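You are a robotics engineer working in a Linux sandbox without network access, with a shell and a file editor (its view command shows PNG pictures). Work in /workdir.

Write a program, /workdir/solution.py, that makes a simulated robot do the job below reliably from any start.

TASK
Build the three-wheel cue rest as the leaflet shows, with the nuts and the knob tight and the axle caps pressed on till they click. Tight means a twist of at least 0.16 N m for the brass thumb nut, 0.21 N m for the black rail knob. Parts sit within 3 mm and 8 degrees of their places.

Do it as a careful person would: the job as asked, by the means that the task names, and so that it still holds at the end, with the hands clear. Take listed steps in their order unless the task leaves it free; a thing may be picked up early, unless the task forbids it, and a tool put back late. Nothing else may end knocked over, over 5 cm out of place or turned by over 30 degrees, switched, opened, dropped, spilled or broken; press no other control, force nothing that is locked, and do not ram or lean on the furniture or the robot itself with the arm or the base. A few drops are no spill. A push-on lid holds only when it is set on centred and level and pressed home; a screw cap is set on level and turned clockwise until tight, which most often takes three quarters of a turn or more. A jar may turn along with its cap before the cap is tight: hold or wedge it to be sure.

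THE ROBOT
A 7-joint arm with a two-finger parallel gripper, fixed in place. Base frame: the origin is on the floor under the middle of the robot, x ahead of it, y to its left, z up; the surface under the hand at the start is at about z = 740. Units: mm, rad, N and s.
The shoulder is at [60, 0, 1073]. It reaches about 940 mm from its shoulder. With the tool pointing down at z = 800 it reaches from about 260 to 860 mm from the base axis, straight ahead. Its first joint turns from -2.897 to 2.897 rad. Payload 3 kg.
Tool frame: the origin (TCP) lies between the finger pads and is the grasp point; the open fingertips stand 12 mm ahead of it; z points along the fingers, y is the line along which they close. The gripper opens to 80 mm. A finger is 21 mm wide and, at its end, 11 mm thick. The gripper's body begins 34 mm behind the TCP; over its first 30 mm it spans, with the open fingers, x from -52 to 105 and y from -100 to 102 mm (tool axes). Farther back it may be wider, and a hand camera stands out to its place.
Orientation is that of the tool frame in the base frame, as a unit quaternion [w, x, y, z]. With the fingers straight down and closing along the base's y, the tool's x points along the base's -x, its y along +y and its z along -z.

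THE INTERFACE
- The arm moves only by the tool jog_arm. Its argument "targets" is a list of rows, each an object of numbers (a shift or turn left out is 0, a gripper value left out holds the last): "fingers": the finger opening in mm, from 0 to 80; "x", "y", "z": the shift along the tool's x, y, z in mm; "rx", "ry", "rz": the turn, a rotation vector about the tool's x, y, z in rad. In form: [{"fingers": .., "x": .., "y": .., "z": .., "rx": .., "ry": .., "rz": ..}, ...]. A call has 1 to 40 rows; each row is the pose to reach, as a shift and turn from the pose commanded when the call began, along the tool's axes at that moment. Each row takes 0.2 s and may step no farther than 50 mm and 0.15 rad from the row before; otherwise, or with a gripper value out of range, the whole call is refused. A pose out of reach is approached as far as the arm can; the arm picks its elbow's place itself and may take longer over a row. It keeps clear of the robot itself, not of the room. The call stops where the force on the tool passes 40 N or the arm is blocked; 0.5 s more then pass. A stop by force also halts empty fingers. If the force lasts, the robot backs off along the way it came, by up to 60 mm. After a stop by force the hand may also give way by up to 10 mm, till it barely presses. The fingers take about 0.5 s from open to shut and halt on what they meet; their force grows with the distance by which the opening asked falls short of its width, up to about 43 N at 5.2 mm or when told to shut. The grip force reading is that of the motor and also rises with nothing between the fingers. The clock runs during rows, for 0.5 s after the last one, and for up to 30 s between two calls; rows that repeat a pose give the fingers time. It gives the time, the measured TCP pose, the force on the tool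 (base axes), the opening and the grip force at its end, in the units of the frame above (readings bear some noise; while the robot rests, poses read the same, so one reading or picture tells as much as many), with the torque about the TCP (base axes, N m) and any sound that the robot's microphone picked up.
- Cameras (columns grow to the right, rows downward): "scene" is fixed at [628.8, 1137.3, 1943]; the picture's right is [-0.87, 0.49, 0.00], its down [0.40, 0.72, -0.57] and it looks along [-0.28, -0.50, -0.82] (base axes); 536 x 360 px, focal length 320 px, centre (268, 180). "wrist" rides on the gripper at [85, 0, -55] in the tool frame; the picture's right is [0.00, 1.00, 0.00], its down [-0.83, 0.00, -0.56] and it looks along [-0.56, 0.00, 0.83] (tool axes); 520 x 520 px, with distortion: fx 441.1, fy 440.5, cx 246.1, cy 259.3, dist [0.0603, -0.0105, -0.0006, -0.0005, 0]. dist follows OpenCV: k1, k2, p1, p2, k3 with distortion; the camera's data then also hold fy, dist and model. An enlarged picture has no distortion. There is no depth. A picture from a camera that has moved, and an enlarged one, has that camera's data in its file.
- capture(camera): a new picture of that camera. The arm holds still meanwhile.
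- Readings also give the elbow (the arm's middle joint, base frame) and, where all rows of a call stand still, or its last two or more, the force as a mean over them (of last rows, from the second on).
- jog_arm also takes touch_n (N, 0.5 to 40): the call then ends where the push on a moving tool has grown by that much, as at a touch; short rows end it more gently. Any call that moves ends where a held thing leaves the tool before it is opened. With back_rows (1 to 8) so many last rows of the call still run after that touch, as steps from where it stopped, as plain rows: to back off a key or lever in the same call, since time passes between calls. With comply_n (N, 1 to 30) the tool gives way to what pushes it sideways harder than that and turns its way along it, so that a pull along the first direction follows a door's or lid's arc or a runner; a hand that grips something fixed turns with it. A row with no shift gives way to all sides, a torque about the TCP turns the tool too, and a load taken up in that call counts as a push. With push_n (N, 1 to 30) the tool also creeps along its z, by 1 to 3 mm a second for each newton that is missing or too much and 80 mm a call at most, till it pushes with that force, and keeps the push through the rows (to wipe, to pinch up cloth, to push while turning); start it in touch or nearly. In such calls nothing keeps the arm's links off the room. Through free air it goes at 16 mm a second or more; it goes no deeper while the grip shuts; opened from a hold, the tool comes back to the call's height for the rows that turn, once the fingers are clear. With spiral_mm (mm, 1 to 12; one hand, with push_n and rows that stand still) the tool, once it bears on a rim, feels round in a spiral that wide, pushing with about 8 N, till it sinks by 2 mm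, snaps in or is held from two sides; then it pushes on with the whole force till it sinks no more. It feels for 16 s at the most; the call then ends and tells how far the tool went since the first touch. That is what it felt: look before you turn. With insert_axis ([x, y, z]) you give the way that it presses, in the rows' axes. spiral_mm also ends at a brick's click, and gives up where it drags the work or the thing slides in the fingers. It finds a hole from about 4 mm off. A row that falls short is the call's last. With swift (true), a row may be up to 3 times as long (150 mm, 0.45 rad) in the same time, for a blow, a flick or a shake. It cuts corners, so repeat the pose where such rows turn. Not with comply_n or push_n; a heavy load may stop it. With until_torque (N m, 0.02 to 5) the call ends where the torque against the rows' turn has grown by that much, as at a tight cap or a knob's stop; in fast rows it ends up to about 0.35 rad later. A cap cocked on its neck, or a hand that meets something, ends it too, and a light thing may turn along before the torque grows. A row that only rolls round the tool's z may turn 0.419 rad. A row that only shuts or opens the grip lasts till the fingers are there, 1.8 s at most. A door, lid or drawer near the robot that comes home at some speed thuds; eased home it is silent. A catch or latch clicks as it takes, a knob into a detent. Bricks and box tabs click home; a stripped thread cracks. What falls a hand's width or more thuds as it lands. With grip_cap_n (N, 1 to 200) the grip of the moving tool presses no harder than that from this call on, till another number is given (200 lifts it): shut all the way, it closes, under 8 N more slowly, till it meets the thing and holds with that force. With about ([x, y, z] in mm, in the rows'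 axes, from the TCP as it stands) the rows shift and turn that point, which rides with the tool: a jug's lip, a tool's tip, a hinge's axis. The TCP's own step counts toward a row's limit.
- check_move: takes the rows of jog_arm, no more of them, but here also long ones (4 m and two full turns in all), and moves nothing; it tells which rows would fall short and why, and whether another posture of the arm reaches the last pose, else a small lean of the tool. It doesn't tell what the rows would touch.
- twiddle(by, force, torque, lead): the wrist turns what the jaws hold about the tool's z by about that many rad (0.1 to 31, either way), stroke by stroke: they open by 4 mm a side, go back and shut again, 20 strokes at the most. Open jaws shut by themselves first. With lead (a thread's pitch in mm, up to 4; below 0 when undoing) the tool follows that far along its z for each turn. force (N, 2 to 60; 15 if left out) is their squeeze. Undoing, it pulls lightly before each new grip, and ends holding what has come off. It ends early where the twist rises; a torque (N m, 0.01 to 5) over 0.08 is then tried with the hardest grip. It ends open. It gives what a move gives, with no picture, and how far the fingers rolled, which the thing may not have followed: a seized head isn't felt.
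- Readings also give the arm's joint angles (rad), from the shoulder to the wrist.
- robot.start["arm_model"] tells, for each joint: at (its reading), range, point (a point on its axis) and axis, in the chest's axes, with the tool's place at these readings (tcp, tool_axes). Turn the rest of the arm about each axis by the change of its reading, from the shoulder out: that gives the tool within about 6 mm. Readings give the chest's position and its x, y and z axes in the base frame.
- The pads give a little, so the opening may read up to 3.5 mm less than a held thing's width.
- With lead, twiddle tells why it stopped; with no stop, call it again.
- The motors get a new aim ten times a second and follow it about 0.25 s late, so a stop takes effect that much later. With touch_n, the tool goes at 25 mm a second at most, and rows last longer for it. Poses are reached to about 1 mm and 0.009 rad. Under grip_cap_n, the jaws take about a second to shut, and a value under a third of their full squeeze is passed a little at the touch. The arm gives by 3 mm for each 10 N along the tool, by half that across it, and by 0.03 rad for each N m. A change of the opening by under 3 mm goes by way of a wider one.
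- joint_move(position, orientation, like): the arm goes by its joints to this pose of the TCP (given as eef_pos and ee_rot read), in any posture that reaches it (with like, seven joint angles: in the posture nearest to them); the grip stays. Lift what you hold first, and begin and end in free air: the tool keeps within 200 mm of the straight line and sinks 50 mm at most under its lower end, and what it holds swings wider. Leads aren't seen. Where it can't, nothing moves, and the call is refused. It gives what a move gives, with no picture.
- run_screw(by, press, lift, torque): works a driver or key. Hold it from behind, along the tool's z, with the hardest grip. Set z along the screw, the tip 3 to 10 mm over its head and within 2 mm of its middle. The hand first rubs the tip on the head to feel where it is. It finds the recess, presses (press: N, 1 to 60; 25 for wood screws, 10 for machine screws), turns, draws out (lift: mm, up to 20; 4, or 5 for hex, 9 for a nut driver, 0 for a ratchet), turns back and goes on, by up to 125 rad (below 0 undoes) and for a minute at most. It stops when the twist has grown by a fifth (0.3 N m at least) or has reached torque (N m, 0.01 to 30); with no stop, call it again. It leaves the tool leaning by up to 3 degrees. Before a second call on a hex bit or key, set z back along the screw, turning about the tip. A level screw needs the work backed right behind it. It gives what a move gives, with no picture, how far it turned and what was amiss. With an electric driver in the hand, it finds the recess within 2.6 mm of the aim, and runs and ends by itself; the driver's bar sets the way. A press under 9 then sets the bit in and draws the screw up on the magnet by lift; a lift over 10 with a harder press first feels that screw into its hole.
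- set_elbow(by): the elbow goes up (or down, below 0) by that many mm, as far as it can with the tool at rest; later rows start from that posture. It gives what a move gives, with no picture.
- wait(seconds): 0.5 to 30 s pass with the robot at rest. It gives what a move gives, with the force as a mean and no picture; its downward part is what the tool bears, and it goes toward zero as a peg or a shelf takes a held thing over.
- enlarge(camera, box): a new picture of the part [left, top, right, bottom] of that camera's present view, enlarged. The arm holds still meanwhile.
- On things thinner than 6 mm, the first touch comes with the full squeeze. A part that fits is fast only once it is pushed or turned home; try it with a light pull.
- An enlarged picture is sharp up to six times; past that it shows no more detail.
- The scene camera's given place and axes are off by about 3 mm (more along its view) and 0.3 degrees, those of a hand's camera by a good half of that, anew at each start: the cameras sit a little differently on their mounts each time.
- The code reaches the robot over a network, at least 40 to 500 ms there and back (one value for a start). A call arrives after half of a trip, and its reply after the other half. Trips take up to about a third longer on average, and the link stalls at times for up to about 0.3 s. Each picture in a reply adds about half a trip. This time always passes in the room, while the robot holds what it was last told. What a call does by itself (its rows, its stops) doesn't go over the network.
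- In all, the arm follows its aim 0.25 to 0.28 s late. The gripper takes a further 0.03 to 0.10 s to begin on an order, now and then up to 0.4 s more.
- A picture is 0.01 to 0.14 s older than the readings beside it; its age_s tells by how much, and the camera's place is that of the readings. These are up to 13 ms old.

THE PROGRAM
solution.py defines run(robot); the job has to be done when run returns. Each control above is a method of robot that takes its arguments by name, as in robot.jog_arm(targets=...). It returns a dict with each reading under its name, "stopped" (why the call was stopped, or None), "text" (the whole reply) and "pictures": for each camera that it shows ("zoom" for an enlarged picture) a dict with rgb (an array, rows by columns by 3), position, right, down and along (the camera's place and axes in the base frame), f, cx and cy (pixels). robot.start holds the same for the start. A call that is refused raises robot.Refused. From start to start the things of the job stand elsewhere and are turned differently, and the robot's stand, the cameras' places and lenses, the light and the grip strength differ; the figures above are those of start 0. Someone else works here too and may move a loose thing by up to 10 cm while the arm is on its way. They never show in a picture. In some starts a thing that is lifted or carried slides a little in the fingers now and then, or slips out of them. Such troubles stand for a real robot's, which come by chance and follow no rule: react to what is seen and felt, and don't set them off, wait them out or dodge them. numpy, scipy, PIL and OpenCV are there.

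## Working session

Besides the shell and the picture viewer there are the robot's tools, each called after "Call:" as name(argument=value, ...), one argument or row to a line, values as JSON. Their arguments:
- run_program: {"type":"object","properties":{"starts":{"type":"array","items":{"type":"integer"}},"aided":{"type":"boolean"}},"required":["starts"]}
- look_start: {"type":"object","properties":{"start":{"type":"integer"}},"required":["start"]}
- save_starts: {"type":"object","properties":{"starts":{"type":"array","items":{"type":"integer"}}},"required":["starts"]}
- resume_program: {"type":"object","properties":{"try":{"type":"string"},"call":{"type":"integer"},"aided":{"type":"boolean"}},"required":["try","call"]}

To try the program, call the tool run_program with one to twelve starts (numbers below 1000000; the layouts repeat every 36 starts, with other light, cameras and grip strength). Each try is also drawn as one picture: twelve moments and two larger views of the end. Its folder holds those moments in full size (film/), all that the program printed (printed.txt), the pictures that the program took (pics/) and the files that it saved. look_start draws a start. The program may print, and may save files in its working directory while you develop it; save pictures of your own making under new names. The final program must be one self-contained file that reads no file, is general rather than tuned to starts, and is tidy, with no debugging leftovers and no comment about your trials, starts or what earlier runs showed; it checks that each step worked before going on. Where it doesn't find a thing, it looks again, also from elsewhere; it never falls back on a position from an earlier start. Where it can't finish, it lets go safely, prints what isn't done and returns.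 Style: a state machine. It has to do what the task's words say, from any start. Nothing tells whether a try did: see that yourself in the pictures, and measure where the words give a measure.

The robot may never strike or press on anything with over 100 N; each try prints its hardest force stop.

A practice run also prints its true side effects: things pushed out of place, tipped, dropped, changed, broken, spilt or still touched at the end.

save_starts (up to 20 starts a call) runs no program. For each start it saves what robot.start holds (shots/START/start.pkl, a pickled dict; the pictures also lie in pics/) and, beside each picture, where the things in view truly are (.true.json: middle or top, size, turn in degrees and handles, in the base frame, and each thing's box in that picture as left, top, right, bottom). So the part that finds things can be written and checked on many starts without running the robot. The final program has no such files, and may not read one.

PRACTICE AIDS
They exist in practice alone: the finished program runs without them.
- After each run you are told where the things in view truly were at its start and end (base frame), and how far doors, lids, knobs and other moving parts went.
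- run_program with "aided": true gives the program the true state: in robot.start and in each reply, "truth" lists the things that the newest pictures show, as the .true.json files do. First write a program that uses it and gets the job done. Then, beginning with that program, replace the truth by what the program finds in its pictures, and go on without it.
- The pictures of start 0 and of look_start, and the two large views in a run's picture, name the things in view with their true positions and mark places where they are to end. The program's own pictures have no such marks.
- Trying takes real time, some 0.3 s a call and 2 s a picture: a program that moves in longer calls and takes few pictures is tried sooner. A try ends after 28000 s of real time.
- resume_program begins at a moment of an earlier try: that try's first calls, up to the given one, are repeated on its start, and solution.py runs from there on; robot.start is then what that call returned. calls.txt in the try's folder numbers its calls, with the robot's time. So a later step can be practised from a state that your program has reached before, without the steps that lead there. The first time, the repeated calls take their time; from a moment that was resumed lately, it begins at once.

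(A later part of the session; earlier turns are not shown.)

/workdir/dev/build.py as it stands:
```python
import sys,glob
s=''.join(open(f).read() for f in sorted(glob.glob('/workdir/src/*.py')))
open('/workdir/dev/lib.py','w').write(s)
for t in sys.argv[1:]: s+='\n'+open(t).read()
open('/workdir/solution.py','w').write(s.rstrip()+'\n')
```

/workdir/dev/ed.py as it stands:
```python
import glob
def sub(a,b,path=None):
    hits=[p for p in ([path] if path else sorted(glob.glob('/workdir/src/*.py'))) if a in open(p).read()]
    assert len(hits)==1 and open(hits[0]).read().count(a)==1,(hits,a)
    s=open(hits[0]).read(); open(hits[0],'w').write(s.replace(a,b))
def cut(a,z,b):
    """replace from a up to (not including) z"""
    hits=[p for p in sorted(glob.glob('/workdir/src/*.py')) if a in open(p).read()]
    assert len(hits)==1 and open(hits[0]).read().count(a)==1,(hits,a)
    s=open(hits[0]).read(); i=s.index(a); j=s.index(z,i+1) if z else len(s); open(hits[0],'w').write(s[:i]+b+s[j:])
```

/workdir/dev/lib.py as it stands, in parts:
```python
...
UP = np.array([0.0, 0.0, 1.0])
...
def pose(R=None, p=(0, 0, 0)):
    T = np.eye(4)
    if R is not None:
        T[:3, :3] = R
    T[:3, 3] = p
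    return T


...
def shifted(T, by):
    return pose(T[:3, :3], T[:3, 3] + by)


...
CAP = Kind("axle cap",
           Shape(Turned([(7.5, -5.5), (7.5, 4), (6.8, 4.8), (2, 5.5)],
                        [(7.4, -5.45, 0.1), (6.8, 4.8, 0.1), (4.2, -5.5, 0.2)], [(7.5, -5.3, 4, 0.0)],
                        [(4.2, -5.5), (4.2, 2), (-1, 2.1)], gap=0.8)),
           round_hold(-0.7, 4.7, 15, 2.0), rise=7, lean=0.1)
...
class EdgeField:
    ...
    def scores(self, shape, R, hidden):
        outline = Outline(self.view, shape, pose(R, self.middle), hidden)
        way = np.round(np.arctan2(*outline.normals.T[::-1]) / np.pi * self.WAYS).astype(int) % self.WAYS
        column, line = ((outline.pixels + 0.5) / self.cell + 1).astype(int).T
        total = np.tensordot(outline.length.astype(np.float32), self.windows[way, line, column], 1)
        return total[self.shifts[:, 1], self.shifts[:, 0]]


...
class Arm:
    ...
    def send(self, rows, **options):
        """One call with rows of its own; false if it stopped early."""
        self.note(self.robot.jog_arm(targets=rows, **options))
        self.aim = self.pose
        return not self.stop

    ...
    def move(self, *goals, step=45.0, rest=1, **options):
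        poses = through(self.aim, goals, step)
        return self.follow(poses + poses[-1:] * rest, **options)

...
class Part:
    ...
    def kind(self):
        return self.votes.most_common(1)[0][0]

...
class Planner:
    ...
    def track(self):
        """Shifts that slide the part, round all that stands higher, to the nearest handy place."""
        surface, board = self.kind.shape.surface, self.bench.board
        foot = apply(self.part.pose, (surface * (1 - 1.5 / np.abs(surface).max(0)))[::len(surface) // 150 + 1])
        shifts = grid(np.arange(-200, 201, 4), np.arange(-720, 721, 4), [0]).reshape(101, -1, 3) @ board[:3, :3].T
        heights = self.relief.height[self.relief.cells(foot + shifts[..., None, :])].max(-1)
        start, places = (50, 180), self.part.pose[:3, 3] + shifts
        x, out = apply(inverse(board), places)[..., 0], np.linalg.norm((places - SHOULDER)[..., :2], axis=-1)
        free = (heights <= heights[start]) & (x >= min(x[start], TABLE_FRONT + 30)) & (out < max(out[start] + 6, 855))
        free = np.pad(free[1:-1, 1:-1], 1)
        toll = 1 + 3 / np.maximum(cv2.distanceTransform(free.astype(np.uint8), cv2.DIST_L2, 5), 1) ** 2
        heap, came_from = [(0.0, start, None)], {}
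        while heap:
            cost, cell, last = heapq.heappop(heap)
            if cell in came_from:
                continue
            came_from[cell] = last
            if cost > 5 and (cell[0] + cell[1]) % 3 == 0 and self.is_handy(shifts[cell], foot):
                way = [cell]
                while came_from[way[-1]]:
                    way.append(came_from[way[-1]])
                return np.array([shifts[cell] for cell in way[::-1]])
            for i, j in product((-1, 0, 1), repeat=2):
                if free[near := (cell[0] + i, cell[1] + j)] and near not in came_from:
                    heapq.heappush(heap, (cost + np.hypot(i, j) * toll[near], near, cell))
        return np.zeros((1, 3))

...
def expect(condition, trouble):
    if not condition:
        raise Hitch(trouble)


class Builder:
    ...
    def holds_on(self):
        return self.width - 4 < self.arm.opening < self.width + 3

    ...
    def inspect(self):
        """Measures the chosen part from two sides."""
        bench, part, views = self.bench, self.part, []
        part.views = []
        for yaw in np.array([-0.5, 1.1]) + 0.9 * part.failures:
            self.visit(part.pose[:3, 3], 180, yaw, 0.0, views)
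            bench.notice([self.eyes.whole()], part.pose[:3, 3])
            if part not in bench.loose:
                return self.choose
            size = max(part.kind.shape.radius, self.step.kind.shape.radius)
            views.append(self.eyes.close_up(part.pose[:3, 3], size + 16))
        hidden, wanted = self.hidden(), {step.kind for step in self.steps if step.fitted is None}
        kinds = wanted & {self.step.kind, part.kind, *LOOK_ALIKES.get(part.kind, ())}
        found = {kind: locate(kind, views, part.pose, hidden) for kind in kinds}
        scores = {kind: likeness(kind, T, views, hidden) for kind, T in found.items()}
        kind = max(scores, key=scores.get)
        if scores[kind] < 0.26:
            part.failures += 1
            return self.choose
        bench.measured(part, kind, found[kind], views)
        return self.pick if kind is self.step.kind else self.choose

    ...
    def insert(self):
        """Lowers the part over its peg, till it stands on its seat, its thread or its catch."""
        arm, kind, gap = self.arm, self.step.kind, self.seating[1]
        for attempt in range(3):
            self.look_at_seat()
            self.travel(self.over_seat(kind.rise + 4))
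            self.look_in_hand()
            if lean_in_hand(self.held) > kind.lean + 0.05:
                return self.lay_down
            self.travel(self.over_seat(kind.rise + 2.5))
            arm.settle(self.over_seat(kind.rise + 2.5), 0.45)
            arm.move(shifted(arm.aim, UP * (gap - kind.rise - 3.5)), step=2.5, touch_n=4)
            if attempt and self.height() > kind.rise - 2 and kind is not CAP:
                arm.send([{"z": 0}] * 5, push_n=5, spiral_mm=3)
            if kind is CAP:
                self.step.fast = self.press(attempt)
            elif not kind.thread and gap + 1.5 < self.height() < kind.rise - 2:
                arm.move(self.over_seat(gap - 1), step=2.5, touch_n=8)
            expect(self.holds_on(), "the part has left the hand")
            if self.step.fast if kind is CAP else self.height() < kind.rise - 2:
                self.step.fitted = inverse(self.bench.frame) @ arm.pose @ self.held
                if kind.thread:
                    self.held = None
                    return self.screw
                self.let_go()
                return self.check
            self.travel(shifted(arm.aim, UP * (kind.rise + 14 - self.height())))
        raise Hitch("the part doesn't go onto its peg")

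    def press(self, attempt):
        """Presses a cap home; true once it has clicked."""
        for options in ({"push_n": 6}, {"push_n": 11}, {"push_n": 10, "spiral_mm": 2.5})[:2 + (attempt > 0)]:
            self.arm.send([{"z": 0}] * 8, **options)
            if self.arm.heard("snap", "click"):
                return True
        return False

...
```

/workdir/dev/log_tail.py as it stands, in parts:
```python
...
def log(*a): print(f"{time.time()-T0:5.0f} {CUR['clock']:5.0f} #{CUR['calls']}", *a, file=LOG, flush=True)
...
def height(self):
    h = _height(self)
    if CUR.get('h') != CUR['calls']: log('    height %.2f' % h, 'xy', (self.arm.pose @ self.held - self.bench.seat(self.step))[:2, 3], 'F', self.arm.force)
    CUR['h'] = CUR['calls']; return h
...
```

Call:
run_program(
  starts=[6,8,11,12,15,0],
  aided=true,
)

```text
start 6: the program ran to its end; ended at 407 s after 242 calls; force stops 0; side effects: none; picture: runs/017_start6/film.png
truly, at the start (base frame, mm): blue slide arm middle [210.0, 630.0, 766.0], turned 104.0 degrees; white nylon spacer middle [748.0, 348.0, 753.0], turned 8.0 degrees; orange rest wheel middle [568.0, 422.0, 754.0], turned -99.0 degrees; blue slide arm middle [311.0, 769.0, 766.0], turned 161.0 degrees; white nylon spacer middle [337.0, 384.0, 744.0], turned -174.0 degrees; orange rest wheel middle [680.0, 447.0, 754.0], turned -105.0 degrees; blue slide arm middle [155.0, 723.0, 764.0], turned -164.0 degrees; white nylon spacer middle [609.0, 229.0, 753.0], turned -15.0 degrees; orange rest wheel middle [491.0, 309.0, 754.0], turned 158.0 degrees; rail clamp bar middle [412.0, 773.0, 745.0], turned 130.0 degrees; brass thumb nut middle [700.0, 198.0, 748.0], turned 54.0 degrees; black axle cap middle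 [662.0, 137.0, 745.0], turned -171.0 degrees; brass thumb nut middle [542.0, 238.0, 756.0], turned 20.0 degrees; black axle cap middle [653.0, 548.0, 745.0], turned 13.0 degrees; brass thumb nut middle [600.0, 355.0, 756.0], turned 150.0 degrees; black axle cap middle [733.0, 281.0, 745.0], turned -67.0 degrees
truly, at the end (base frame, mm): blue slide arm middle [210.0, 630.0, 766.0], turned 104.0 degrees; orange rest wheel middle [568.0, 422.0, 754.0], turned -99.0 degrees; blue slide arm middle [311.0, 769.0, 766.0], turned 161.0 degrees; orange rest wheel middle [680.0, 447.0, 754.0], turned -105.0 degrees; blue slide arm middle [155.0, 723.0, 764.0], turned -164.0 degrees; wide steel washer middle [364.0, 647.0, 758.0], turned -45.0 degrees; rail clamp bar middle [412.0, 773.0, 745.0], turned 130.0 degrees; black axle cap middle [653.0, 548.0, 745.0], turned 13.0 degrees; brass thumb nut middle [600.0, 355.0, 756.0], turned 150.0 degrees; black rail knob middle [618.0, 477.0, 758.0], turned 83.0 degrees; cue rest frame middle [449.0, 506.0, 773.0], turned -45.0 degrees; cue rest board middle [455.0, 511.0, 750.0], turned -45.0 degrees; cue rest leaflet middle [654.0, 732.0, 873.0], turned -42.0 degrees
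clamp bar: the fingers can't get at the part
clamp bar: the fingers can't get at the part
clamp bar: the fingers can't get at the part
clamp bar: the fingers can't get at the part
clamp bar: the fingers can't get at the part
clamp bar: the fingers can't get at the part
clamp bar: the fingers can't get at the part
clamp bar: the part isn't to be found
Not done: 1 x clamp bar, 1 x rail knob

start 8: the program ran to its end; ended at 318 s after 192 calls; force stops 0; side effects: none; picture: runs/017_start8/film.png
truly, at the start (base frame, mm): blue slide arm middle [153.0, 698.0, 766.0], turned 48.0 degrees; white nylon spacer middle [625.0, 334.0, 753.0], turned -135.0 degrees; orange rest wheel middle [562.0, 465.0, 752.0], turned -96.0 degrees; white nylon spacer middle [556.0, 141.0, 744.0], turned -127.0 degrees; orange rest wheel middle [555.0, 327.0, 754.0], turned 133.0 degrees; blue slide arm middle [198.0, 642.0, 766.0], turned -96.0 degrees; white nylon spacer middle [603.0, 387.0, 753.0], turned -9.0 degrees; orange rest wheel middle [520.0, 359.0, 754.0], turned 34.0 degrees; rail clamp bar middle [407.0, 625.0, 752.0], turned 148.0 degrees; brass thumb nut middle [357.0, 285.0, 756.0], turned 180.0 degrees; black axle cap middle [405.0, 197.0, 745.0], turned -31.0 degrees; brass thumb nut middle [530.0, 503.0, 752.0], turned -91.0 degrees; black axle cap middle [467.0, 320.0, 754.0], turned 17.0 degrees; brass thumb nut middle [494.0, 159.0, 756.0], turned 104.0 degrees; black rail knob middle [627.0, 243.0, 750.0], turned 116.0 degrees; cue rest frame middle [343.0, 471.0, 773.0], turned -45.0 degrees
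truly, at the end (base frame, mm): wide steel washer middle [173.0, 527.0, 758.0], turned -45.0 degrees; orange rest wheel middle [563.0, 466.0, 752.0], turned -97.0 degrees; blue slide arm middle [16.0, 659.0, 764.0], turned 15.0 degrees; wide steel washer middle [216.0, 569.0, 758.0], turned -45.0 degrees; orange rest wheel middle [555.0, 328.0, 754.0], turned 133.0 degrees; blue slide arm middle [198.0, 642.0, 766.0], turned -96.0 degrees; wide steel washer middle [258.0, 612.0, 758.0], turned -45.0 degrees; orange rest wheel middle [520.0, 359.0, 754.0], turned 34.0 degrees; rail clamp bar middle [413.0, 539.0, 780.0], turned 135.0 degrees; brass thumb nut middle [357.0, 285.0, 756.0], turned 180.0 degrees; brass thumb nut middle [530.0, 503.0, 751.0], turned -89.0 degrees; black axle cap middle [467.0, 321.0, 754.0], turned 17.0 degrees; brass thumb nut middle [494.0, 159.0, 756.0], turned 104.0 degrees; black rail knob middle [412.0, 539.0, 794.0], turned 153.0 degrees; cue rest frame middle [344.0, 471.0, 773.0], turned -45.0 degrees; cue rest board middle [349.0, 476.0, 750.0], turned -45.0 degrees
The cue rest is built.

start 11: the program ran to its end; ended at 312 s after 220 calls; force stops 0; side effects: none; picture: runs/017_start11/film.png
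truly, at the start (base frame, mm): blue slide arm middle [522.0, 354.0, 757.0], turned 104.0 degrees; wide steel washer middle [595.0, 350.0, 758.0], turned -90.0 degrees; white nylon spacer middle [760.0, -23.0, 753.0], turned 114.0 degrees; orange rest wheel middle [748.0, 41.0, 754.0], turned -94.0 degrees; blue slide arm middle [556.0, 537.0, 766.0], turned 80.0 degrees; wide steel washer middle [655.0, 350.0, 758.0], turned -90.0 degrees; blue slide arm middle [631.0, 549.0, 765.0], turned 82.0 degrees; wide steel washer middle [715.0, 350.0, 758.0], turned -90.0 degrees; white nylon spacer middle [535.0, 31.0, 744.0], turned 79.0 degrees; rail clamp bar middle [801.0, 476.0, 754.0], turned -16.0 degrees; black axle cap middle [630.0, 21.0, 754.0], turned 134.0 degrees; black axle cap middle [618.0, 55.0, 754.0], turned -105.0 degrees; black axle cap middle [573.0, 68.0, 754.0], turned -33.0 degrees; black rail knob middle [820.0, -144.0, 758.0], turned -149.0 degrees; cue rest frame middle [676.0, 190.0, 773.0], turned -90.0 degrees; cue rest board middle [683.0, 190.0, 750.0], turned -90.0 degrees
truly, at the end (base frame, mm): blue slide arm middle [522.0, 354.0, 757.0], turned 104.0 degrees; wide steel washer middle [595.0, 350.0, 758.0], turned -90.0 degrees; orange rest wheel middle [748.0, 41.0, 754.0], turned -94.0 degrees; blue slide arm middle [556.0, 537.0, 766.0], turned 80.0 degrees; wide steel washer middle [655.0, 350.0, 758.0], turned -90.0 degrees; blue slide arm middle [631.0, 549.0, 765.0], turned 82.0 degrees; wide steel washer middle [715.0, 350.0, 758.0], turned -90.0 degrees; rail clamp bar middle [770.0, 188.0, 780.0], turned -91.0 degrees; black axle cap middle [630.0, 21.0, 754.0], turned 134.0 degrees; brass thumb nut middle [815.0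, 23.0, 756.0], turned -164.0 degrees; black axle cap middle [618.0, 55.0, 754.0], turned -105.0 degrees; black axle cap middle [573.0, 68.0, 754.0], turned -33.0 degrees; black rail knob middle [770.0, 188.0, 794.0], turned -140.0 degrees; cue rest frame middle [674.0, 189.0, 773.0], turned -90.0 degrees; cue rest board middle [683.0, 190.0, 750.0], turned -90.0 degrees; cue rest leaflet middle [973.0, 114.0, 873.0], turned -86.0 degrees
The cue rest is built.

start 12: the program ran to its end; ended at 294 s after 212 calls; force stops 0; side effects: none; picture: runs/017_start12/film.png
truly, at the start (base frame, mm): blue slide arm middle [781.0, 41.0, 766.0], turned -130.0 degrees; wide steel washer middle [668.0, -103.0, 758.0], turned -135.0 degrees; blue slide arm middle [794.0, -61.0, 766.0], turned -28.0 degrees; wide steel washer middle [711.0, -145.0, 758.0], turned -135.0 degrees; blue slide arm middle [893.0, -190.0, 766.0], turned -106.0 degrees; wide steel washer middle [753.0, -187.0, 758.0], turned -135.0 degrees; rail clamp bar middle [870.0, -14.0, 751.0], turned -76.0 degrees; brass thumb nut middle [670.0, -420.0, 756.0], turned -93.0 degrees; black axle cap middle [420.0, -248.0, 745.0], turned 17.0 degrees; black rail knob middle [471.0, -561.0, 758.0], turned -16.0 degrees; cue rest frame middle [612.0, -273.0, 773.0], turned -135.0 degrees; cue rest board middle [617.0, -278.0, 750.0], turned -135.0 degrees
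truly, at the end (base frame, mm): blue slide arm middle [781.0, 41.0, 766.0], turned -130.0 degrees; wide steel washer middle [668.0, -103.0, 758.0], turned -135.0 degrees; white nylon spacer middle [530.0, -474.0, 753.0], turned -4.0 degrees; blue slide arm middle [794.0, -61.0, 766.0], turned -28.0 degrees; wide steel washer middle [711.0, -145.0, 758.0], turned -135.0 degrees; blue slide arm middle [893.0, -190.0, 766.0], turned -106.0 degrees; wide steel washer middle [753.0, -187.0, 758.0], turned -135.0 degrees; rail clamp bar middle [679.0, -341.0, 780.0], turned -135.0 degrees; brass thumb nut middle [670.0, -420.0, 756.0], turned -93.0 degrees; brass thumb nut middle [511.0, -437.0, 756.0], turned 77.0 degrees; black rail knob middle [680.0, -341.0, 794.0], turned -3.0 degrees; cue rest frame middle [612.0, -273.0, 773.0], turned -135.0 degrees; cue rest board middle [617.0, -278.0, 750.0], turned -135.0 degrees; cue rest leaflet middle [760.0, -540.0, 873.0], turned -134.0 degrees
The cue rest is built.

start 15: the program ran to its end; ended at 291 s after 211 calls; force stops 0; side effects: none; picture: runs/017_start15/film.png
truly, at the start (base frame, mm): blue slide arm middle [0.0, 659.0, 766.0], turned -43.0 degrees; white nylon spacer middle [561.0, 403.0, 744.0], turned -105.0 degrees; orange rest wheel middle [514.0, 373.0, 754.0], turned 170.0 degrees; blue slide arm middle [90.0, 575.0, 766.0], turned -125.0 degrees; orange rest wheel middle [527.0, 436.0, 750.0], turned 24.0 degrees; blue slide arm middle [114.0, 765.0, 766.0], turned 141.0 degrees; rail clamp bar middle [205.0, 778.0, 751.0], turned 86.0 degrees; brass thumb nut middle [559.0, 311.0, 756.0], turned 31.0 degrees; black axle cap middle [484.0, 404.0, 754.0], turned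 68.0 degrees; brass thumb nut middle [447.0, 276.0, 756.0], turned 26.0 degrees; black axle cap middle [491.0, 83.0, 745.0], turned -1.0 degrees; black rail knob middle [554.0, 221.0, 756.0], turned 40.0 degrees; cue rest frame middle [273.0, 471.0, 773.0], turned -45.0 degrees; cue rest board middle [278.0, 476.0, 750.0], turned -45.0 degrees; cue rest leaflet middle [541.0, 635.0, 873.0], turned -51.0 degrees
truly, at the end (base frame, mm): blue slide arm middle [0.0, 659.0, 766.0], turned -43.0 degrees; wide steel washer middle [103.0, 527.0, 758.0], turned -45.0 degrees; blue slide arm middle [90.0, 575.0, 766.0], turned -125.0 degrees; wide steel washer middle [145.0, 569.0, 758.0], turned -45.0 degrees; white nylon spacer middle [319.0, 301.0, 753.0], turned -20.0 degrees; blue slide arm middle [114.0, 765.0, 766.0], turned 141.0 degrees; wide steel washer middle [187.0, 612.0, 758.0], turned -45.0 degrees; white nylon spacer middle [205.0, 332.0, 744.0], turned -38.0 degrees; rail clamp bar middle [343.0, 538.0, 780.0], turned 135.0 degrees; black axle cap middle [484.0, 404.0, 754.0], turned 68.0 degrees; brass thumb nut middle [127.0, 382.0, 748.0], turned 45.0 degrees; black rail knob middle [343.0, 538.0, 794.0], turned 94.0 degrees; cue rest frame middle [274.0, 471.0, 773.0], turned -45.0 degrees; cue rest board middle [278.0, 476.0, 750.0], turned -45.0 degrees; cue rest leaflet middle [541.0, 635.0, 873.0], turned -51.0 degrees
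The cue rest is built.

start 0: the program ran to its end; ended at 231 s after 187 calls; force stops 0; side effects: none; picture: runs/017_start0/film.png
truly, at the start (base frame, mm): blue slide arm middle [813.0, -278.0, 757.0], turned -147.0 degrees; wide steel washer middle [562.0, -138.0, 758.0], turned -135.0 degrees; white nylon spacer middle [419.0, -441.0, 753.0], turned -141.0 degrees; blue slide arm middle [675.0, -124.0, 766.0], turned 71.0 degrees; wide steel washer middle [605.0, -180.0, 758.0], turned -135.0 degrees; blue slide arm middle [713.0, -241.0, 766.0], turned -116.0 degrees; wide steel washer middle [647.0, -223.0, 758.0], turned -135.0 degrees; white nylon spacer middle [566.0, -446.0, 753.0], turned 13.0 degrees; orange rest wheel middle [402.0, -401.0, 754.0], turned -7.0 degrees; rail clamp bar middle [643.0, -13.0, 754.0], turned 175.0 degrees; brass thumb nut middle [626.0, -424.0, 748.0], turned -50.0 degrees; black rail knob middle [306.0, -305.0, 753.0], turned 140.0 degrees; cue rest frame middle [506.0, -308.0, 773.0], turned -135.0 degrees; cue rest board middle [511.0, -313.0, 750.0], turned -135.0 degrees
truly, at the end (base frame, mm): blue slide arm middle [813.0, -278.0, 757.0], turned -147.0 degrees; wide steel washer middle [562.0, -138.0, 758.0], turned -135.0 degrees; white nylon spacer middle [419.0, -441.0, 753.0], turned -141.0 degrees; blue slide arm middle [675.0, -124.0, 766.0], turned 71.0 degrees; wide steel washer middle [605.0, -180.0, 758.0], turned -135.0 degrees; blue slide arm middle [713.0, -241.0, 766.0], turned -116.0 degrees; wide steel washer middle [647.0, -223.0, 758.0], turned -135.0 degrees; white nylon spacer middle [566.0, -446.0, 753.0], turned 13.0 degrees; orange rest wheel middle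 [402.0, -401.0, 754.0], turned -7.0 degrees; rail clamp bar middle [574.0, -376.0, 780.0], turned -135.0 degrees; brass thumb nut middle [626.0, -424.0, 748.0], turned -50.0 degrees; black rail knob middle [574.0, -376.0, 794.0], turned 131.0 degrees; cue rest frame middle [506.0, -307.0, 773.0], turned -135.0 degrees; cue rest board middle [511.0, -313.0, 750.0], turned -135.0 degrees; cue rest leaflet middle [652.0, -589.0, 873.0], turned -132.0 degrees
The cue rest is built.
```

```bash
cd /workdir && head -1 runs/017_start6/log.txt; dev/lg 017_start6 0 95 | cut -c1-200 | tail -n +2 | head -40; echo; dev/lg 017_start11 38 | cut -c1-180 | head -50
```

```text
    0     0 #0 /workdir/runs/017_start6 ['solution.py']
#0 FIND_FRAME 0 slide arm hitches 0
#4 SURVEY 0 slide arm hitches 0
#40 {'slide arm': 3, 'wheel': 3, 'clamp bar': 1, 'rail knob': 1, 'thumb nut': 3, 'axle cap': 3, 'spacer': 3, 'washer': 3} [0.04 1.11 2.31] 0.9982403056230522 [0.34 0.09 0.01]
#40 CHOOSE 0 slide arm hitches 0 q [ 0.31 0.78 0.56 1.67 -0.36 0.93 -2.22] elbow z 1249.6
#40 INSPECT 18 clamp bar hitches 0
#48 locate clamp bar [412.35 772.96 745. ] tilt 0 ag [0.52 0.52] spot [-2.02 -1.38] truth d [-0.35 0.04 0. ] tilt 0
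#48 locate rail knob [401.47 778.17 758.45] tilt 135 ag [0.44 0.5 ] spot [ 8.85 -6.59] no truth
#48 likeness rail knob 0.46 shade [-0.66 -0.9 ]
#48 PICK 18 clamp bar hitches 0
#48 DRAG 18 clamp bar hitches 0
#48 PRINT clamp bar: the fingers can't get at the part
#48 RECOVER 18 clamp bar hitches 1 q [ 0.85 0.95 0.33 1.42 -0.2 0.39 -0.28] elbow z 1192.8
#51 CHOOSE 18 clamp bar hitches 1 q [ 0.85 0.95 0.33 1.42 -0.2 0.39 -0.28] elbow z 1192.8
#51 INSPECT 18 clamp bar hitches 1
#60 locate clamp bar [412.78 773.55 744.56] tilt 0 ag [0.53 0.54] spot [-0.25 0.21] truth d [-0.78 -0.55 0.44] tilt 0
#60 locate rail knob [408.87 770.42 751.28] tilt 44 ag [0.34 0.23] spot [3.66 3.34] no truth
#60 likeness rail knob 0.26 shade [-0.86 -0.07]
#60 PICK 18 clamp bar hitches 1
#60 DRAG 18 clamp bar hitches 1
#60 PRINT clamp bar: the fingers can't get at the part
#60 RECOVER 18 clamp bar hitches 2 q [ 0.88 1.15 0.5 1.02 -0.73 0.85 -2.45] elbow z 1136.2
#63 CHOOSE 18 clamp bar hitches 2 q [ 0.88 1.15 0.5 1.02 -0.73 0.85 -2.45] elbow z 1136.2
#63 INSPECT 18 clamp bar hitches 2
#72 locate clamp bar [412.67 773.45 744.32] tilt 1 ag [0.51 0.52] spot [ 0.05 -0.2 ] truth d [-0.67 -0.45 0.68] tilt 0
#72 locate rail knob [408.52 770.01 751.21] tilt 47 ag [0.37 0.23] spot [4.21 3.24] no truth
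#72 likeness rail knob 0.27 shade [-0.95 -0.09]
#72 PICK 18 clamp bar hitches 2
#72 DRAG 18 clamp bar hitches 2
#72 PRINT clamp bar: the fingers can't get at the part
#72 RECOVER 18 clamp bar hitches 3 q [ 0.85 1.15 0.54 1.04 -0.74 0.82 -2.56] elbow z 1138.2
#75 CHOOSE 18 clamp bar hitches 3 q [ 0.85 1.15 0.54 1.04 -0.74 0.82 -2.56] elbow z 1138.2
#75 INSPECT 18 clamp bar hitches 3
#84 locate rail knob [618.78 476.79 758.51] tilt 0 ag [0.58 0.59] spot [3.98 4.23] no truth
#84 locate clamp bar [622.2 492.71 767.83] tilt 20 ag [0.17 0.12] spot [ 0.57 -11.69]
#84 locate axle cap [614.36 473.88 755.21] tilt 155 ag [0.11 0.48] spot [8.4 7.14] truth d [ 38.64 74.12 -10.21] tilt 180
#84 likeness rail knob 0.58 shade [-1.4 -1.22]
#84 likeness axle cap 0.20 shade [-0.93 -0.78]
#84 CHOOSE 18 clamp bar hitches 3 q [-0.26 1.14 0.96 1.65 -0.43 0.62 -1.18] elbow z 1163.7
#84 SEARCH 18 clamp bar hitches 3

#41 {'slide arm': 3, 'wheel': 3, 'clamp bar': 1, 'rail knob': 1, 'thumb nut': 3, 'axle cap': 3, 'spacer': 3, 'washer': 3} [ 0.91 -0.21 5.08] 0.9992274811702706 [-0.2 0.23 0.21]
#41 CHOOSE 0 slide arm hitches 0 q [-0.17 0.65 0.41 1.84 -0.38 0.73 -2.15] elbow z 1277.0
#41 INSPECT 18 clamp bar hitches 0
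#49 locate clamp bar [801.34 476.83 754.26] tilt 2 ag [0.44 0.61] spot [3.12 1.75] truth d [-0.34 -0.83 -0.26] tilt 0
#49 locate rail knob [795.82 481.4 752.68] tilt 149 ag [0.34 0.38] spot [ 8.64 -2.82] truth d [ 24.18 -625.4 5.32] tilt 0
#49 likeness rail knob 0.35 shade [-1.08 -1.13]
#49 PICK 18 clamp bar hitches 0
#49 DRAG 18 clamp bar hitches 0
#49 drag 8 yaw -0.06 lean 0.65 on part [16.93 0.26 21.64] by [-56.03 -35.96]
#53 {'touch_n': 3} ['r 11: touch'] [0.0, 0.0, 0.6] 0.2
#58 INSPECT 18 clamp bar hitches 1
#66 locate clamp bar [756.49 448.21 753.99] tilt 0 ag [0.48 0.54] spot [4.65 0.03] truth d [-0.49 -1.21 0.01] tilt 0
#66 locate rail knob [771.36 446.34 751.75] tilt 38 ag [0.25 0.43] spot [-10.22 1.89] truth d [ 48.64 -590.34 6.25] tilt 0
#66 likeness rail knob 0.30 shade [-1.23 -0.28]
#66 PICK 18 clamp bar hitches 1
#66 grasp w 22 34 yaw 2.31 lean 0.30 held [16.52 0. 16.49] [0.3 0. ] r 814
#76 in_hand [16.46 0.07 16.73] moved [0.08 0.07 0.22] axis [0.3 0. ] ag [0.55] w 21.7 truth d [ 0.94 -0.77 0.43] tilt 0
#76 CARRY 18 clamp bar hitches 1
#76 LAY_DOWN 18 clamp bar hitches 1
#79 {'touch_n': 3} ['r 6: touch'] [0.0, 0.1, -1.4] 21.7
#82 INSPECT 18 clamp bar hitches 2
#90 locate clamp bar [613.99 431.33 754. ] tilt 0 ag [0.47 0.56] spot [0.15 2.15] truth d [ 0.01 -0.33 -0. ] tilt 0
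#90 locate rail knob [619.61 444.2 759.07] tilt 107 ag [0.11 0.4 ] spot [ -5.46 -10.72] truth d [ 200.39 -588.2 -1.07] tilt 0
#90 likeness rail knob -0.12 shade [-1.04 0.36]
#90 PICK 18 clamp bar hitches 2
#90 grasp w 22 34 yaw 0.53 lean 0.00 held [0. 0. 9.] [-0. -0.] r 702
#99 in_hand [0.2 0.09 9.56] moved [-0.21 0.09 0.35] axis [0.01 0. ] ag [0.56] w 21.5 truth d [ 0.31 -0.76 0.24] tilt 0
#99 CARRY 18 clamp bar hitches 2
#101 INSERT 18 clamp bar hitches 2
#103 frame [-0.14 0.1 -0.51] seat [-0.14 -0.46] ag [0.4]
#105 in_hand [0.12 0.1 9.58] moved [-0.08 0.01 0.03] axis [0.01 0. ] ag [0.55] w 21.5 truth d [ 0.63 -1.47 0.19] tilt 0
#108 height -0.40 xy [-0.64 0.15] F [ 0.3 0.8 -1.9]
#111 CHECK 18 clamp bar hitches 2
#115 frame [-0.42 -0.31 0.43] seat [-0.42 0.16] ag [0.49]
#115 on_peg [-0.56 0.36 0.17 -0.01 0.01 -0. ] ag [0.61] truth d [ 0.75 -0.81 -0.31] tilt 0
#115 CHOOSE 18 clamp bar hitches 2 q [ 0.1 0.84 0.23 1.35 -0.21 0.97 -1.2 ] elbow z 1227.5
#115 INSPECT 19 rail knob hitches 0
#123 locate rail knob [ 819.85 -143.57 759.28] tilt 1 ag [0.57 0.54] spot [ 8.14 -1.86] truth d [ 0.15 -0.43 -1.28] tilt 0
#123 locate axle cap [ 821.27 -144.7 753.9 ] tilt 28 ag [0.39 0.1 ] spot [ 6.72 -0.73] truth d [-191.27 165.7 0.1 ] tilt 0
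#123 likeness rail knob 0.55 shade [-0.92 -1.19]
#123 likeness axle cap 0.17 shade [-0.79 -1.48]
#123 PICK 19 rail knob hitches 0
#123 grasp w 34 46 yaw 0.71 lean 0.01 held [-0. 0. 9.1] [ 0. -0.] r 773
#135 in_hand [ 0.14 -0.01 9.94] moved [ 0.09 -0.01 0.62] axis [-0.02 0. ] ag [0.54] w 31.9 truth d [-0.49 -0.63 -1. ] tilt 0
#135 CARRY 19 rail knob hitches 0
#137 INSERT 19 rail knob hitches 0
#139 frame [ 0.06 0.14 -0.33] seat [ 0.06 -0.23] ag [0.42]
#141 in_hand [ 0.05 0.02 10.06] moved [-0.09 0.03 0.11] axis [-0.02 0. ] ag [0.5] w 31.9 truth d [ 0.11 -0.39 0.02] tilt 1
#146 {'touch_n': 4} ['r 5: touch'] [0.3, -0.4, 0.4] 31.9
#146 height 7.51 xy [-0.2 0.16] F [ 0.3 -0.4 0.4]
```

```bash
cd /workdir && cat > dev/lq <<'E'
#!/bin/bash
# brief log: states that are out of the ordinary
dev/lg "$@" | grep -v "CHOOSE\|INSPECT\|PICK\|CARRY\|INSERT\|CHECK\|likeness\| frame \[\|touch_n': 4\|no truth\|SCREW\|TIGHTEN" | cut -c1-${W:-150}
E
chmod +x dev/lq; dev/lq 017_start15 115 | grep -v "axle cap"; echo; dev/lq 017_start8 41 110 | grep -v "locate rail"
```

```text
#118 in_hand [-0.27 0.13 9.32] moved [-0.12 0.13 0.04] axis [-0.02 0. ] ag [0.62] w 32.7 truth d [ 0.47 -0.04 -0.53] tilt 1
#124 in_hand [-0.35 0.17 9.36] moved [-0.07 0.04 0.04] axis [-0.01 0. ] ag [0.52] w 32.7 truth d [ 0.86 -0.21 -0.61] tilt 1
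#126 height 12.02 xy [-0.13 0.37] F [-0.5 0.5 -0.9]
#131 in_hand [-0.39 0.19 9.39] moved [-0.04 0.02 0.03] axis [-0.01 -0. ] ag [0.52] w 32.7 truth d [ 0.19 -0.09 -0.3 ] tilt 0
#136 height 11.31 xy [ 0.51 -0.2 ] F [ 0.4 0. -0.2]
#137 {'push_n': 5, 'spiral_mm': 3} ['the tool went since the first touch: [-0.3, -2.1, 0.0]', 'r 5: it sank and bears again, or is held from two sides
#137 height 7.61 xy [ 0.01 -2.56] F [0.6 0.3 0. ]
#141 on_peg [ 0.05 0.1 7.4 -0.01 -0. -0. ] ag [0.53] truth d [ 0.51 -0.4 -0.01] tilt 0
#159 on_peg [ 0.32 0.34 4.41 -0.01 0. 0. ] ag [0.52] truth d [ 0.91 -0.86 -0.02] tilt 0
#176 on_peg [ 0.57 0.25 1.43 -0.01 0.01 0. ] ag [0.53] truth d [ 0.34 -0.88 -0.04] tilt 0
#184 {'until_torque': 0.08} ['r 10: torque'] [-1.0, -0.6, 0.3] 32.4
#188 on_peg [ 0.15 -0.02 -0.04 -0.01 0. 0. ] ag [0.52] truth d [ 0.11 -0.48 -0.58] tilt 0
#195 {'until_torque': 0.3} ['r 10: torque'] [0.6, 0.9, -0.5] 32.5
#202 {'until_torque': 0.26} ['r 3: torque'] [-2.4, -0.6, 0.4] 32.1
#209 on_peg [-0.17 0.06 -0.18 -0.01 0.01 0. ] ag [0.68] truth d [ 0.75 -0.73 -0.43] tilt 0
#209 FINISH 19 rail knob hitches 1
#211 PRINT The cue rest is built.
#211 END 20 hitches [0, 0, 0, 0, 0, 0, 0, 0, 0, 0, 0, 0, 0, 0, 0, 0, 0, 0, 0, 1] cpu 25

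#48 locate clamp bar [406.42 625.07 751.66] tilt 19 ag [0.52 0.48] spot [-0.4 3.33] truth d [ 0.58 -0.07 0.34] tilt 19
#48 DRAG 18 clamp bar hitches 0
#48 drag 5 yaw -0.28 lean 0.00 on part [ 1.62 6.83 19.89] by [-42.43 -2.85]
#52 {'touch_n': 3} ['r 10: touch'] [0.5, 0.3, 0.0] 0.0
#63 locate clamp bar [369.97 632.12 754. ] tilt 0 ag [0.53 0.64] spot [-2.72 -2.71] truth d [ 0.03 -0.12 0. ] tilt 0
#63 grasp w 22 34 yaw 1.81 lean 0.00 held [18. 0. 9.] [0. 0.] r 699
#73 in_hand [18.78 0.16 8.86] moved [0.24 0.16 0.45] axis [-0. -0.01] ag [0.65] w 21.5 truth d [ 0.5 -0.34 -0.06] tilt 0
#79 in_hand [18.77 0.26 8.87] moved [-0.01 0.1 0.02] axis [-0. -0.01] ag [0.58] w 21.5 truth d [ 1.14 -0.7 0.33] tilt 0
#84 height -0.33 xy [-0.37 0.74] F [-0.7 -0.2 0.7]
#91 on_peg [ 0.1 -0.41 0.54 -0.01 0.01 -0. ] ag [0.62] truth d [ 0.89 -0.37 -0.61] tilt 0
#99 locate axle cap [620.23 241.77 749.94] tilt 29 ag [0.39 0.15] spot [8.69 2.11] truth d [-153.23 78.23 4.06] tilt 0
#99 grasp w 34 46 yaw 0.38 lean 0.10 held [-0.03 0. 10.14] [ 0.01 -0. ] r 617
#109 in_hand [ 0.09 0.14 10.34] moved [-0.04 0.14 -0.01] axis [-0.01 0. ] ag [0.59] w 32.4 truth d [ 0.06 -0.52 0.65] tilt 6
```

```bash
cd /workdir && python3 - <<'E'
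import sys; sys.path.insert(0,'dev')
from ed import *
sub("kind = max(scores, key=scores.get)","kind = max(scores, key=lambda kind: scores[kind] + 0.1 * np.log(kind.shape.radius))")
sub('''        free = (heights <= heights[start]) & (x >=''','''        floor = min(heights[start], foot[:, 2].min() + 2 + 100 * np.linalg.norm(self.part.pose[:2, 2]))
        free = (heights <= floor) & (x >=''')
cut("            if attempt and self.height() > kind.rise - 2 and kind is not CAP:","            expect(self.holds_on(), \"the part has left the hand\")",'''            if kind is CAP:
                self.step.fast = self.press(attempt)
            elif self.height() > stand + 1.5:
                arm.move(shifted(arm.aim, UP * (stand - 1 - self.height())), step=2.5, touch_n=9)
                if attempt and self.height() > kind.rise - 2:
                    arm.send([{"z": 0}] * 5, push_n=5, spiral_mm=3)
''')
sub('''        arm, kind, gap = self.arm, self.step.kind, self.seating[1]
''','''        arm, kind, gap = self.arm, self.step.kind, self.seating[1]
        stand = kind.thread.run if kind.thread else gap
''')
E
python3 dev/build.py dev/log_tail.py
```

```text
(no output)
```

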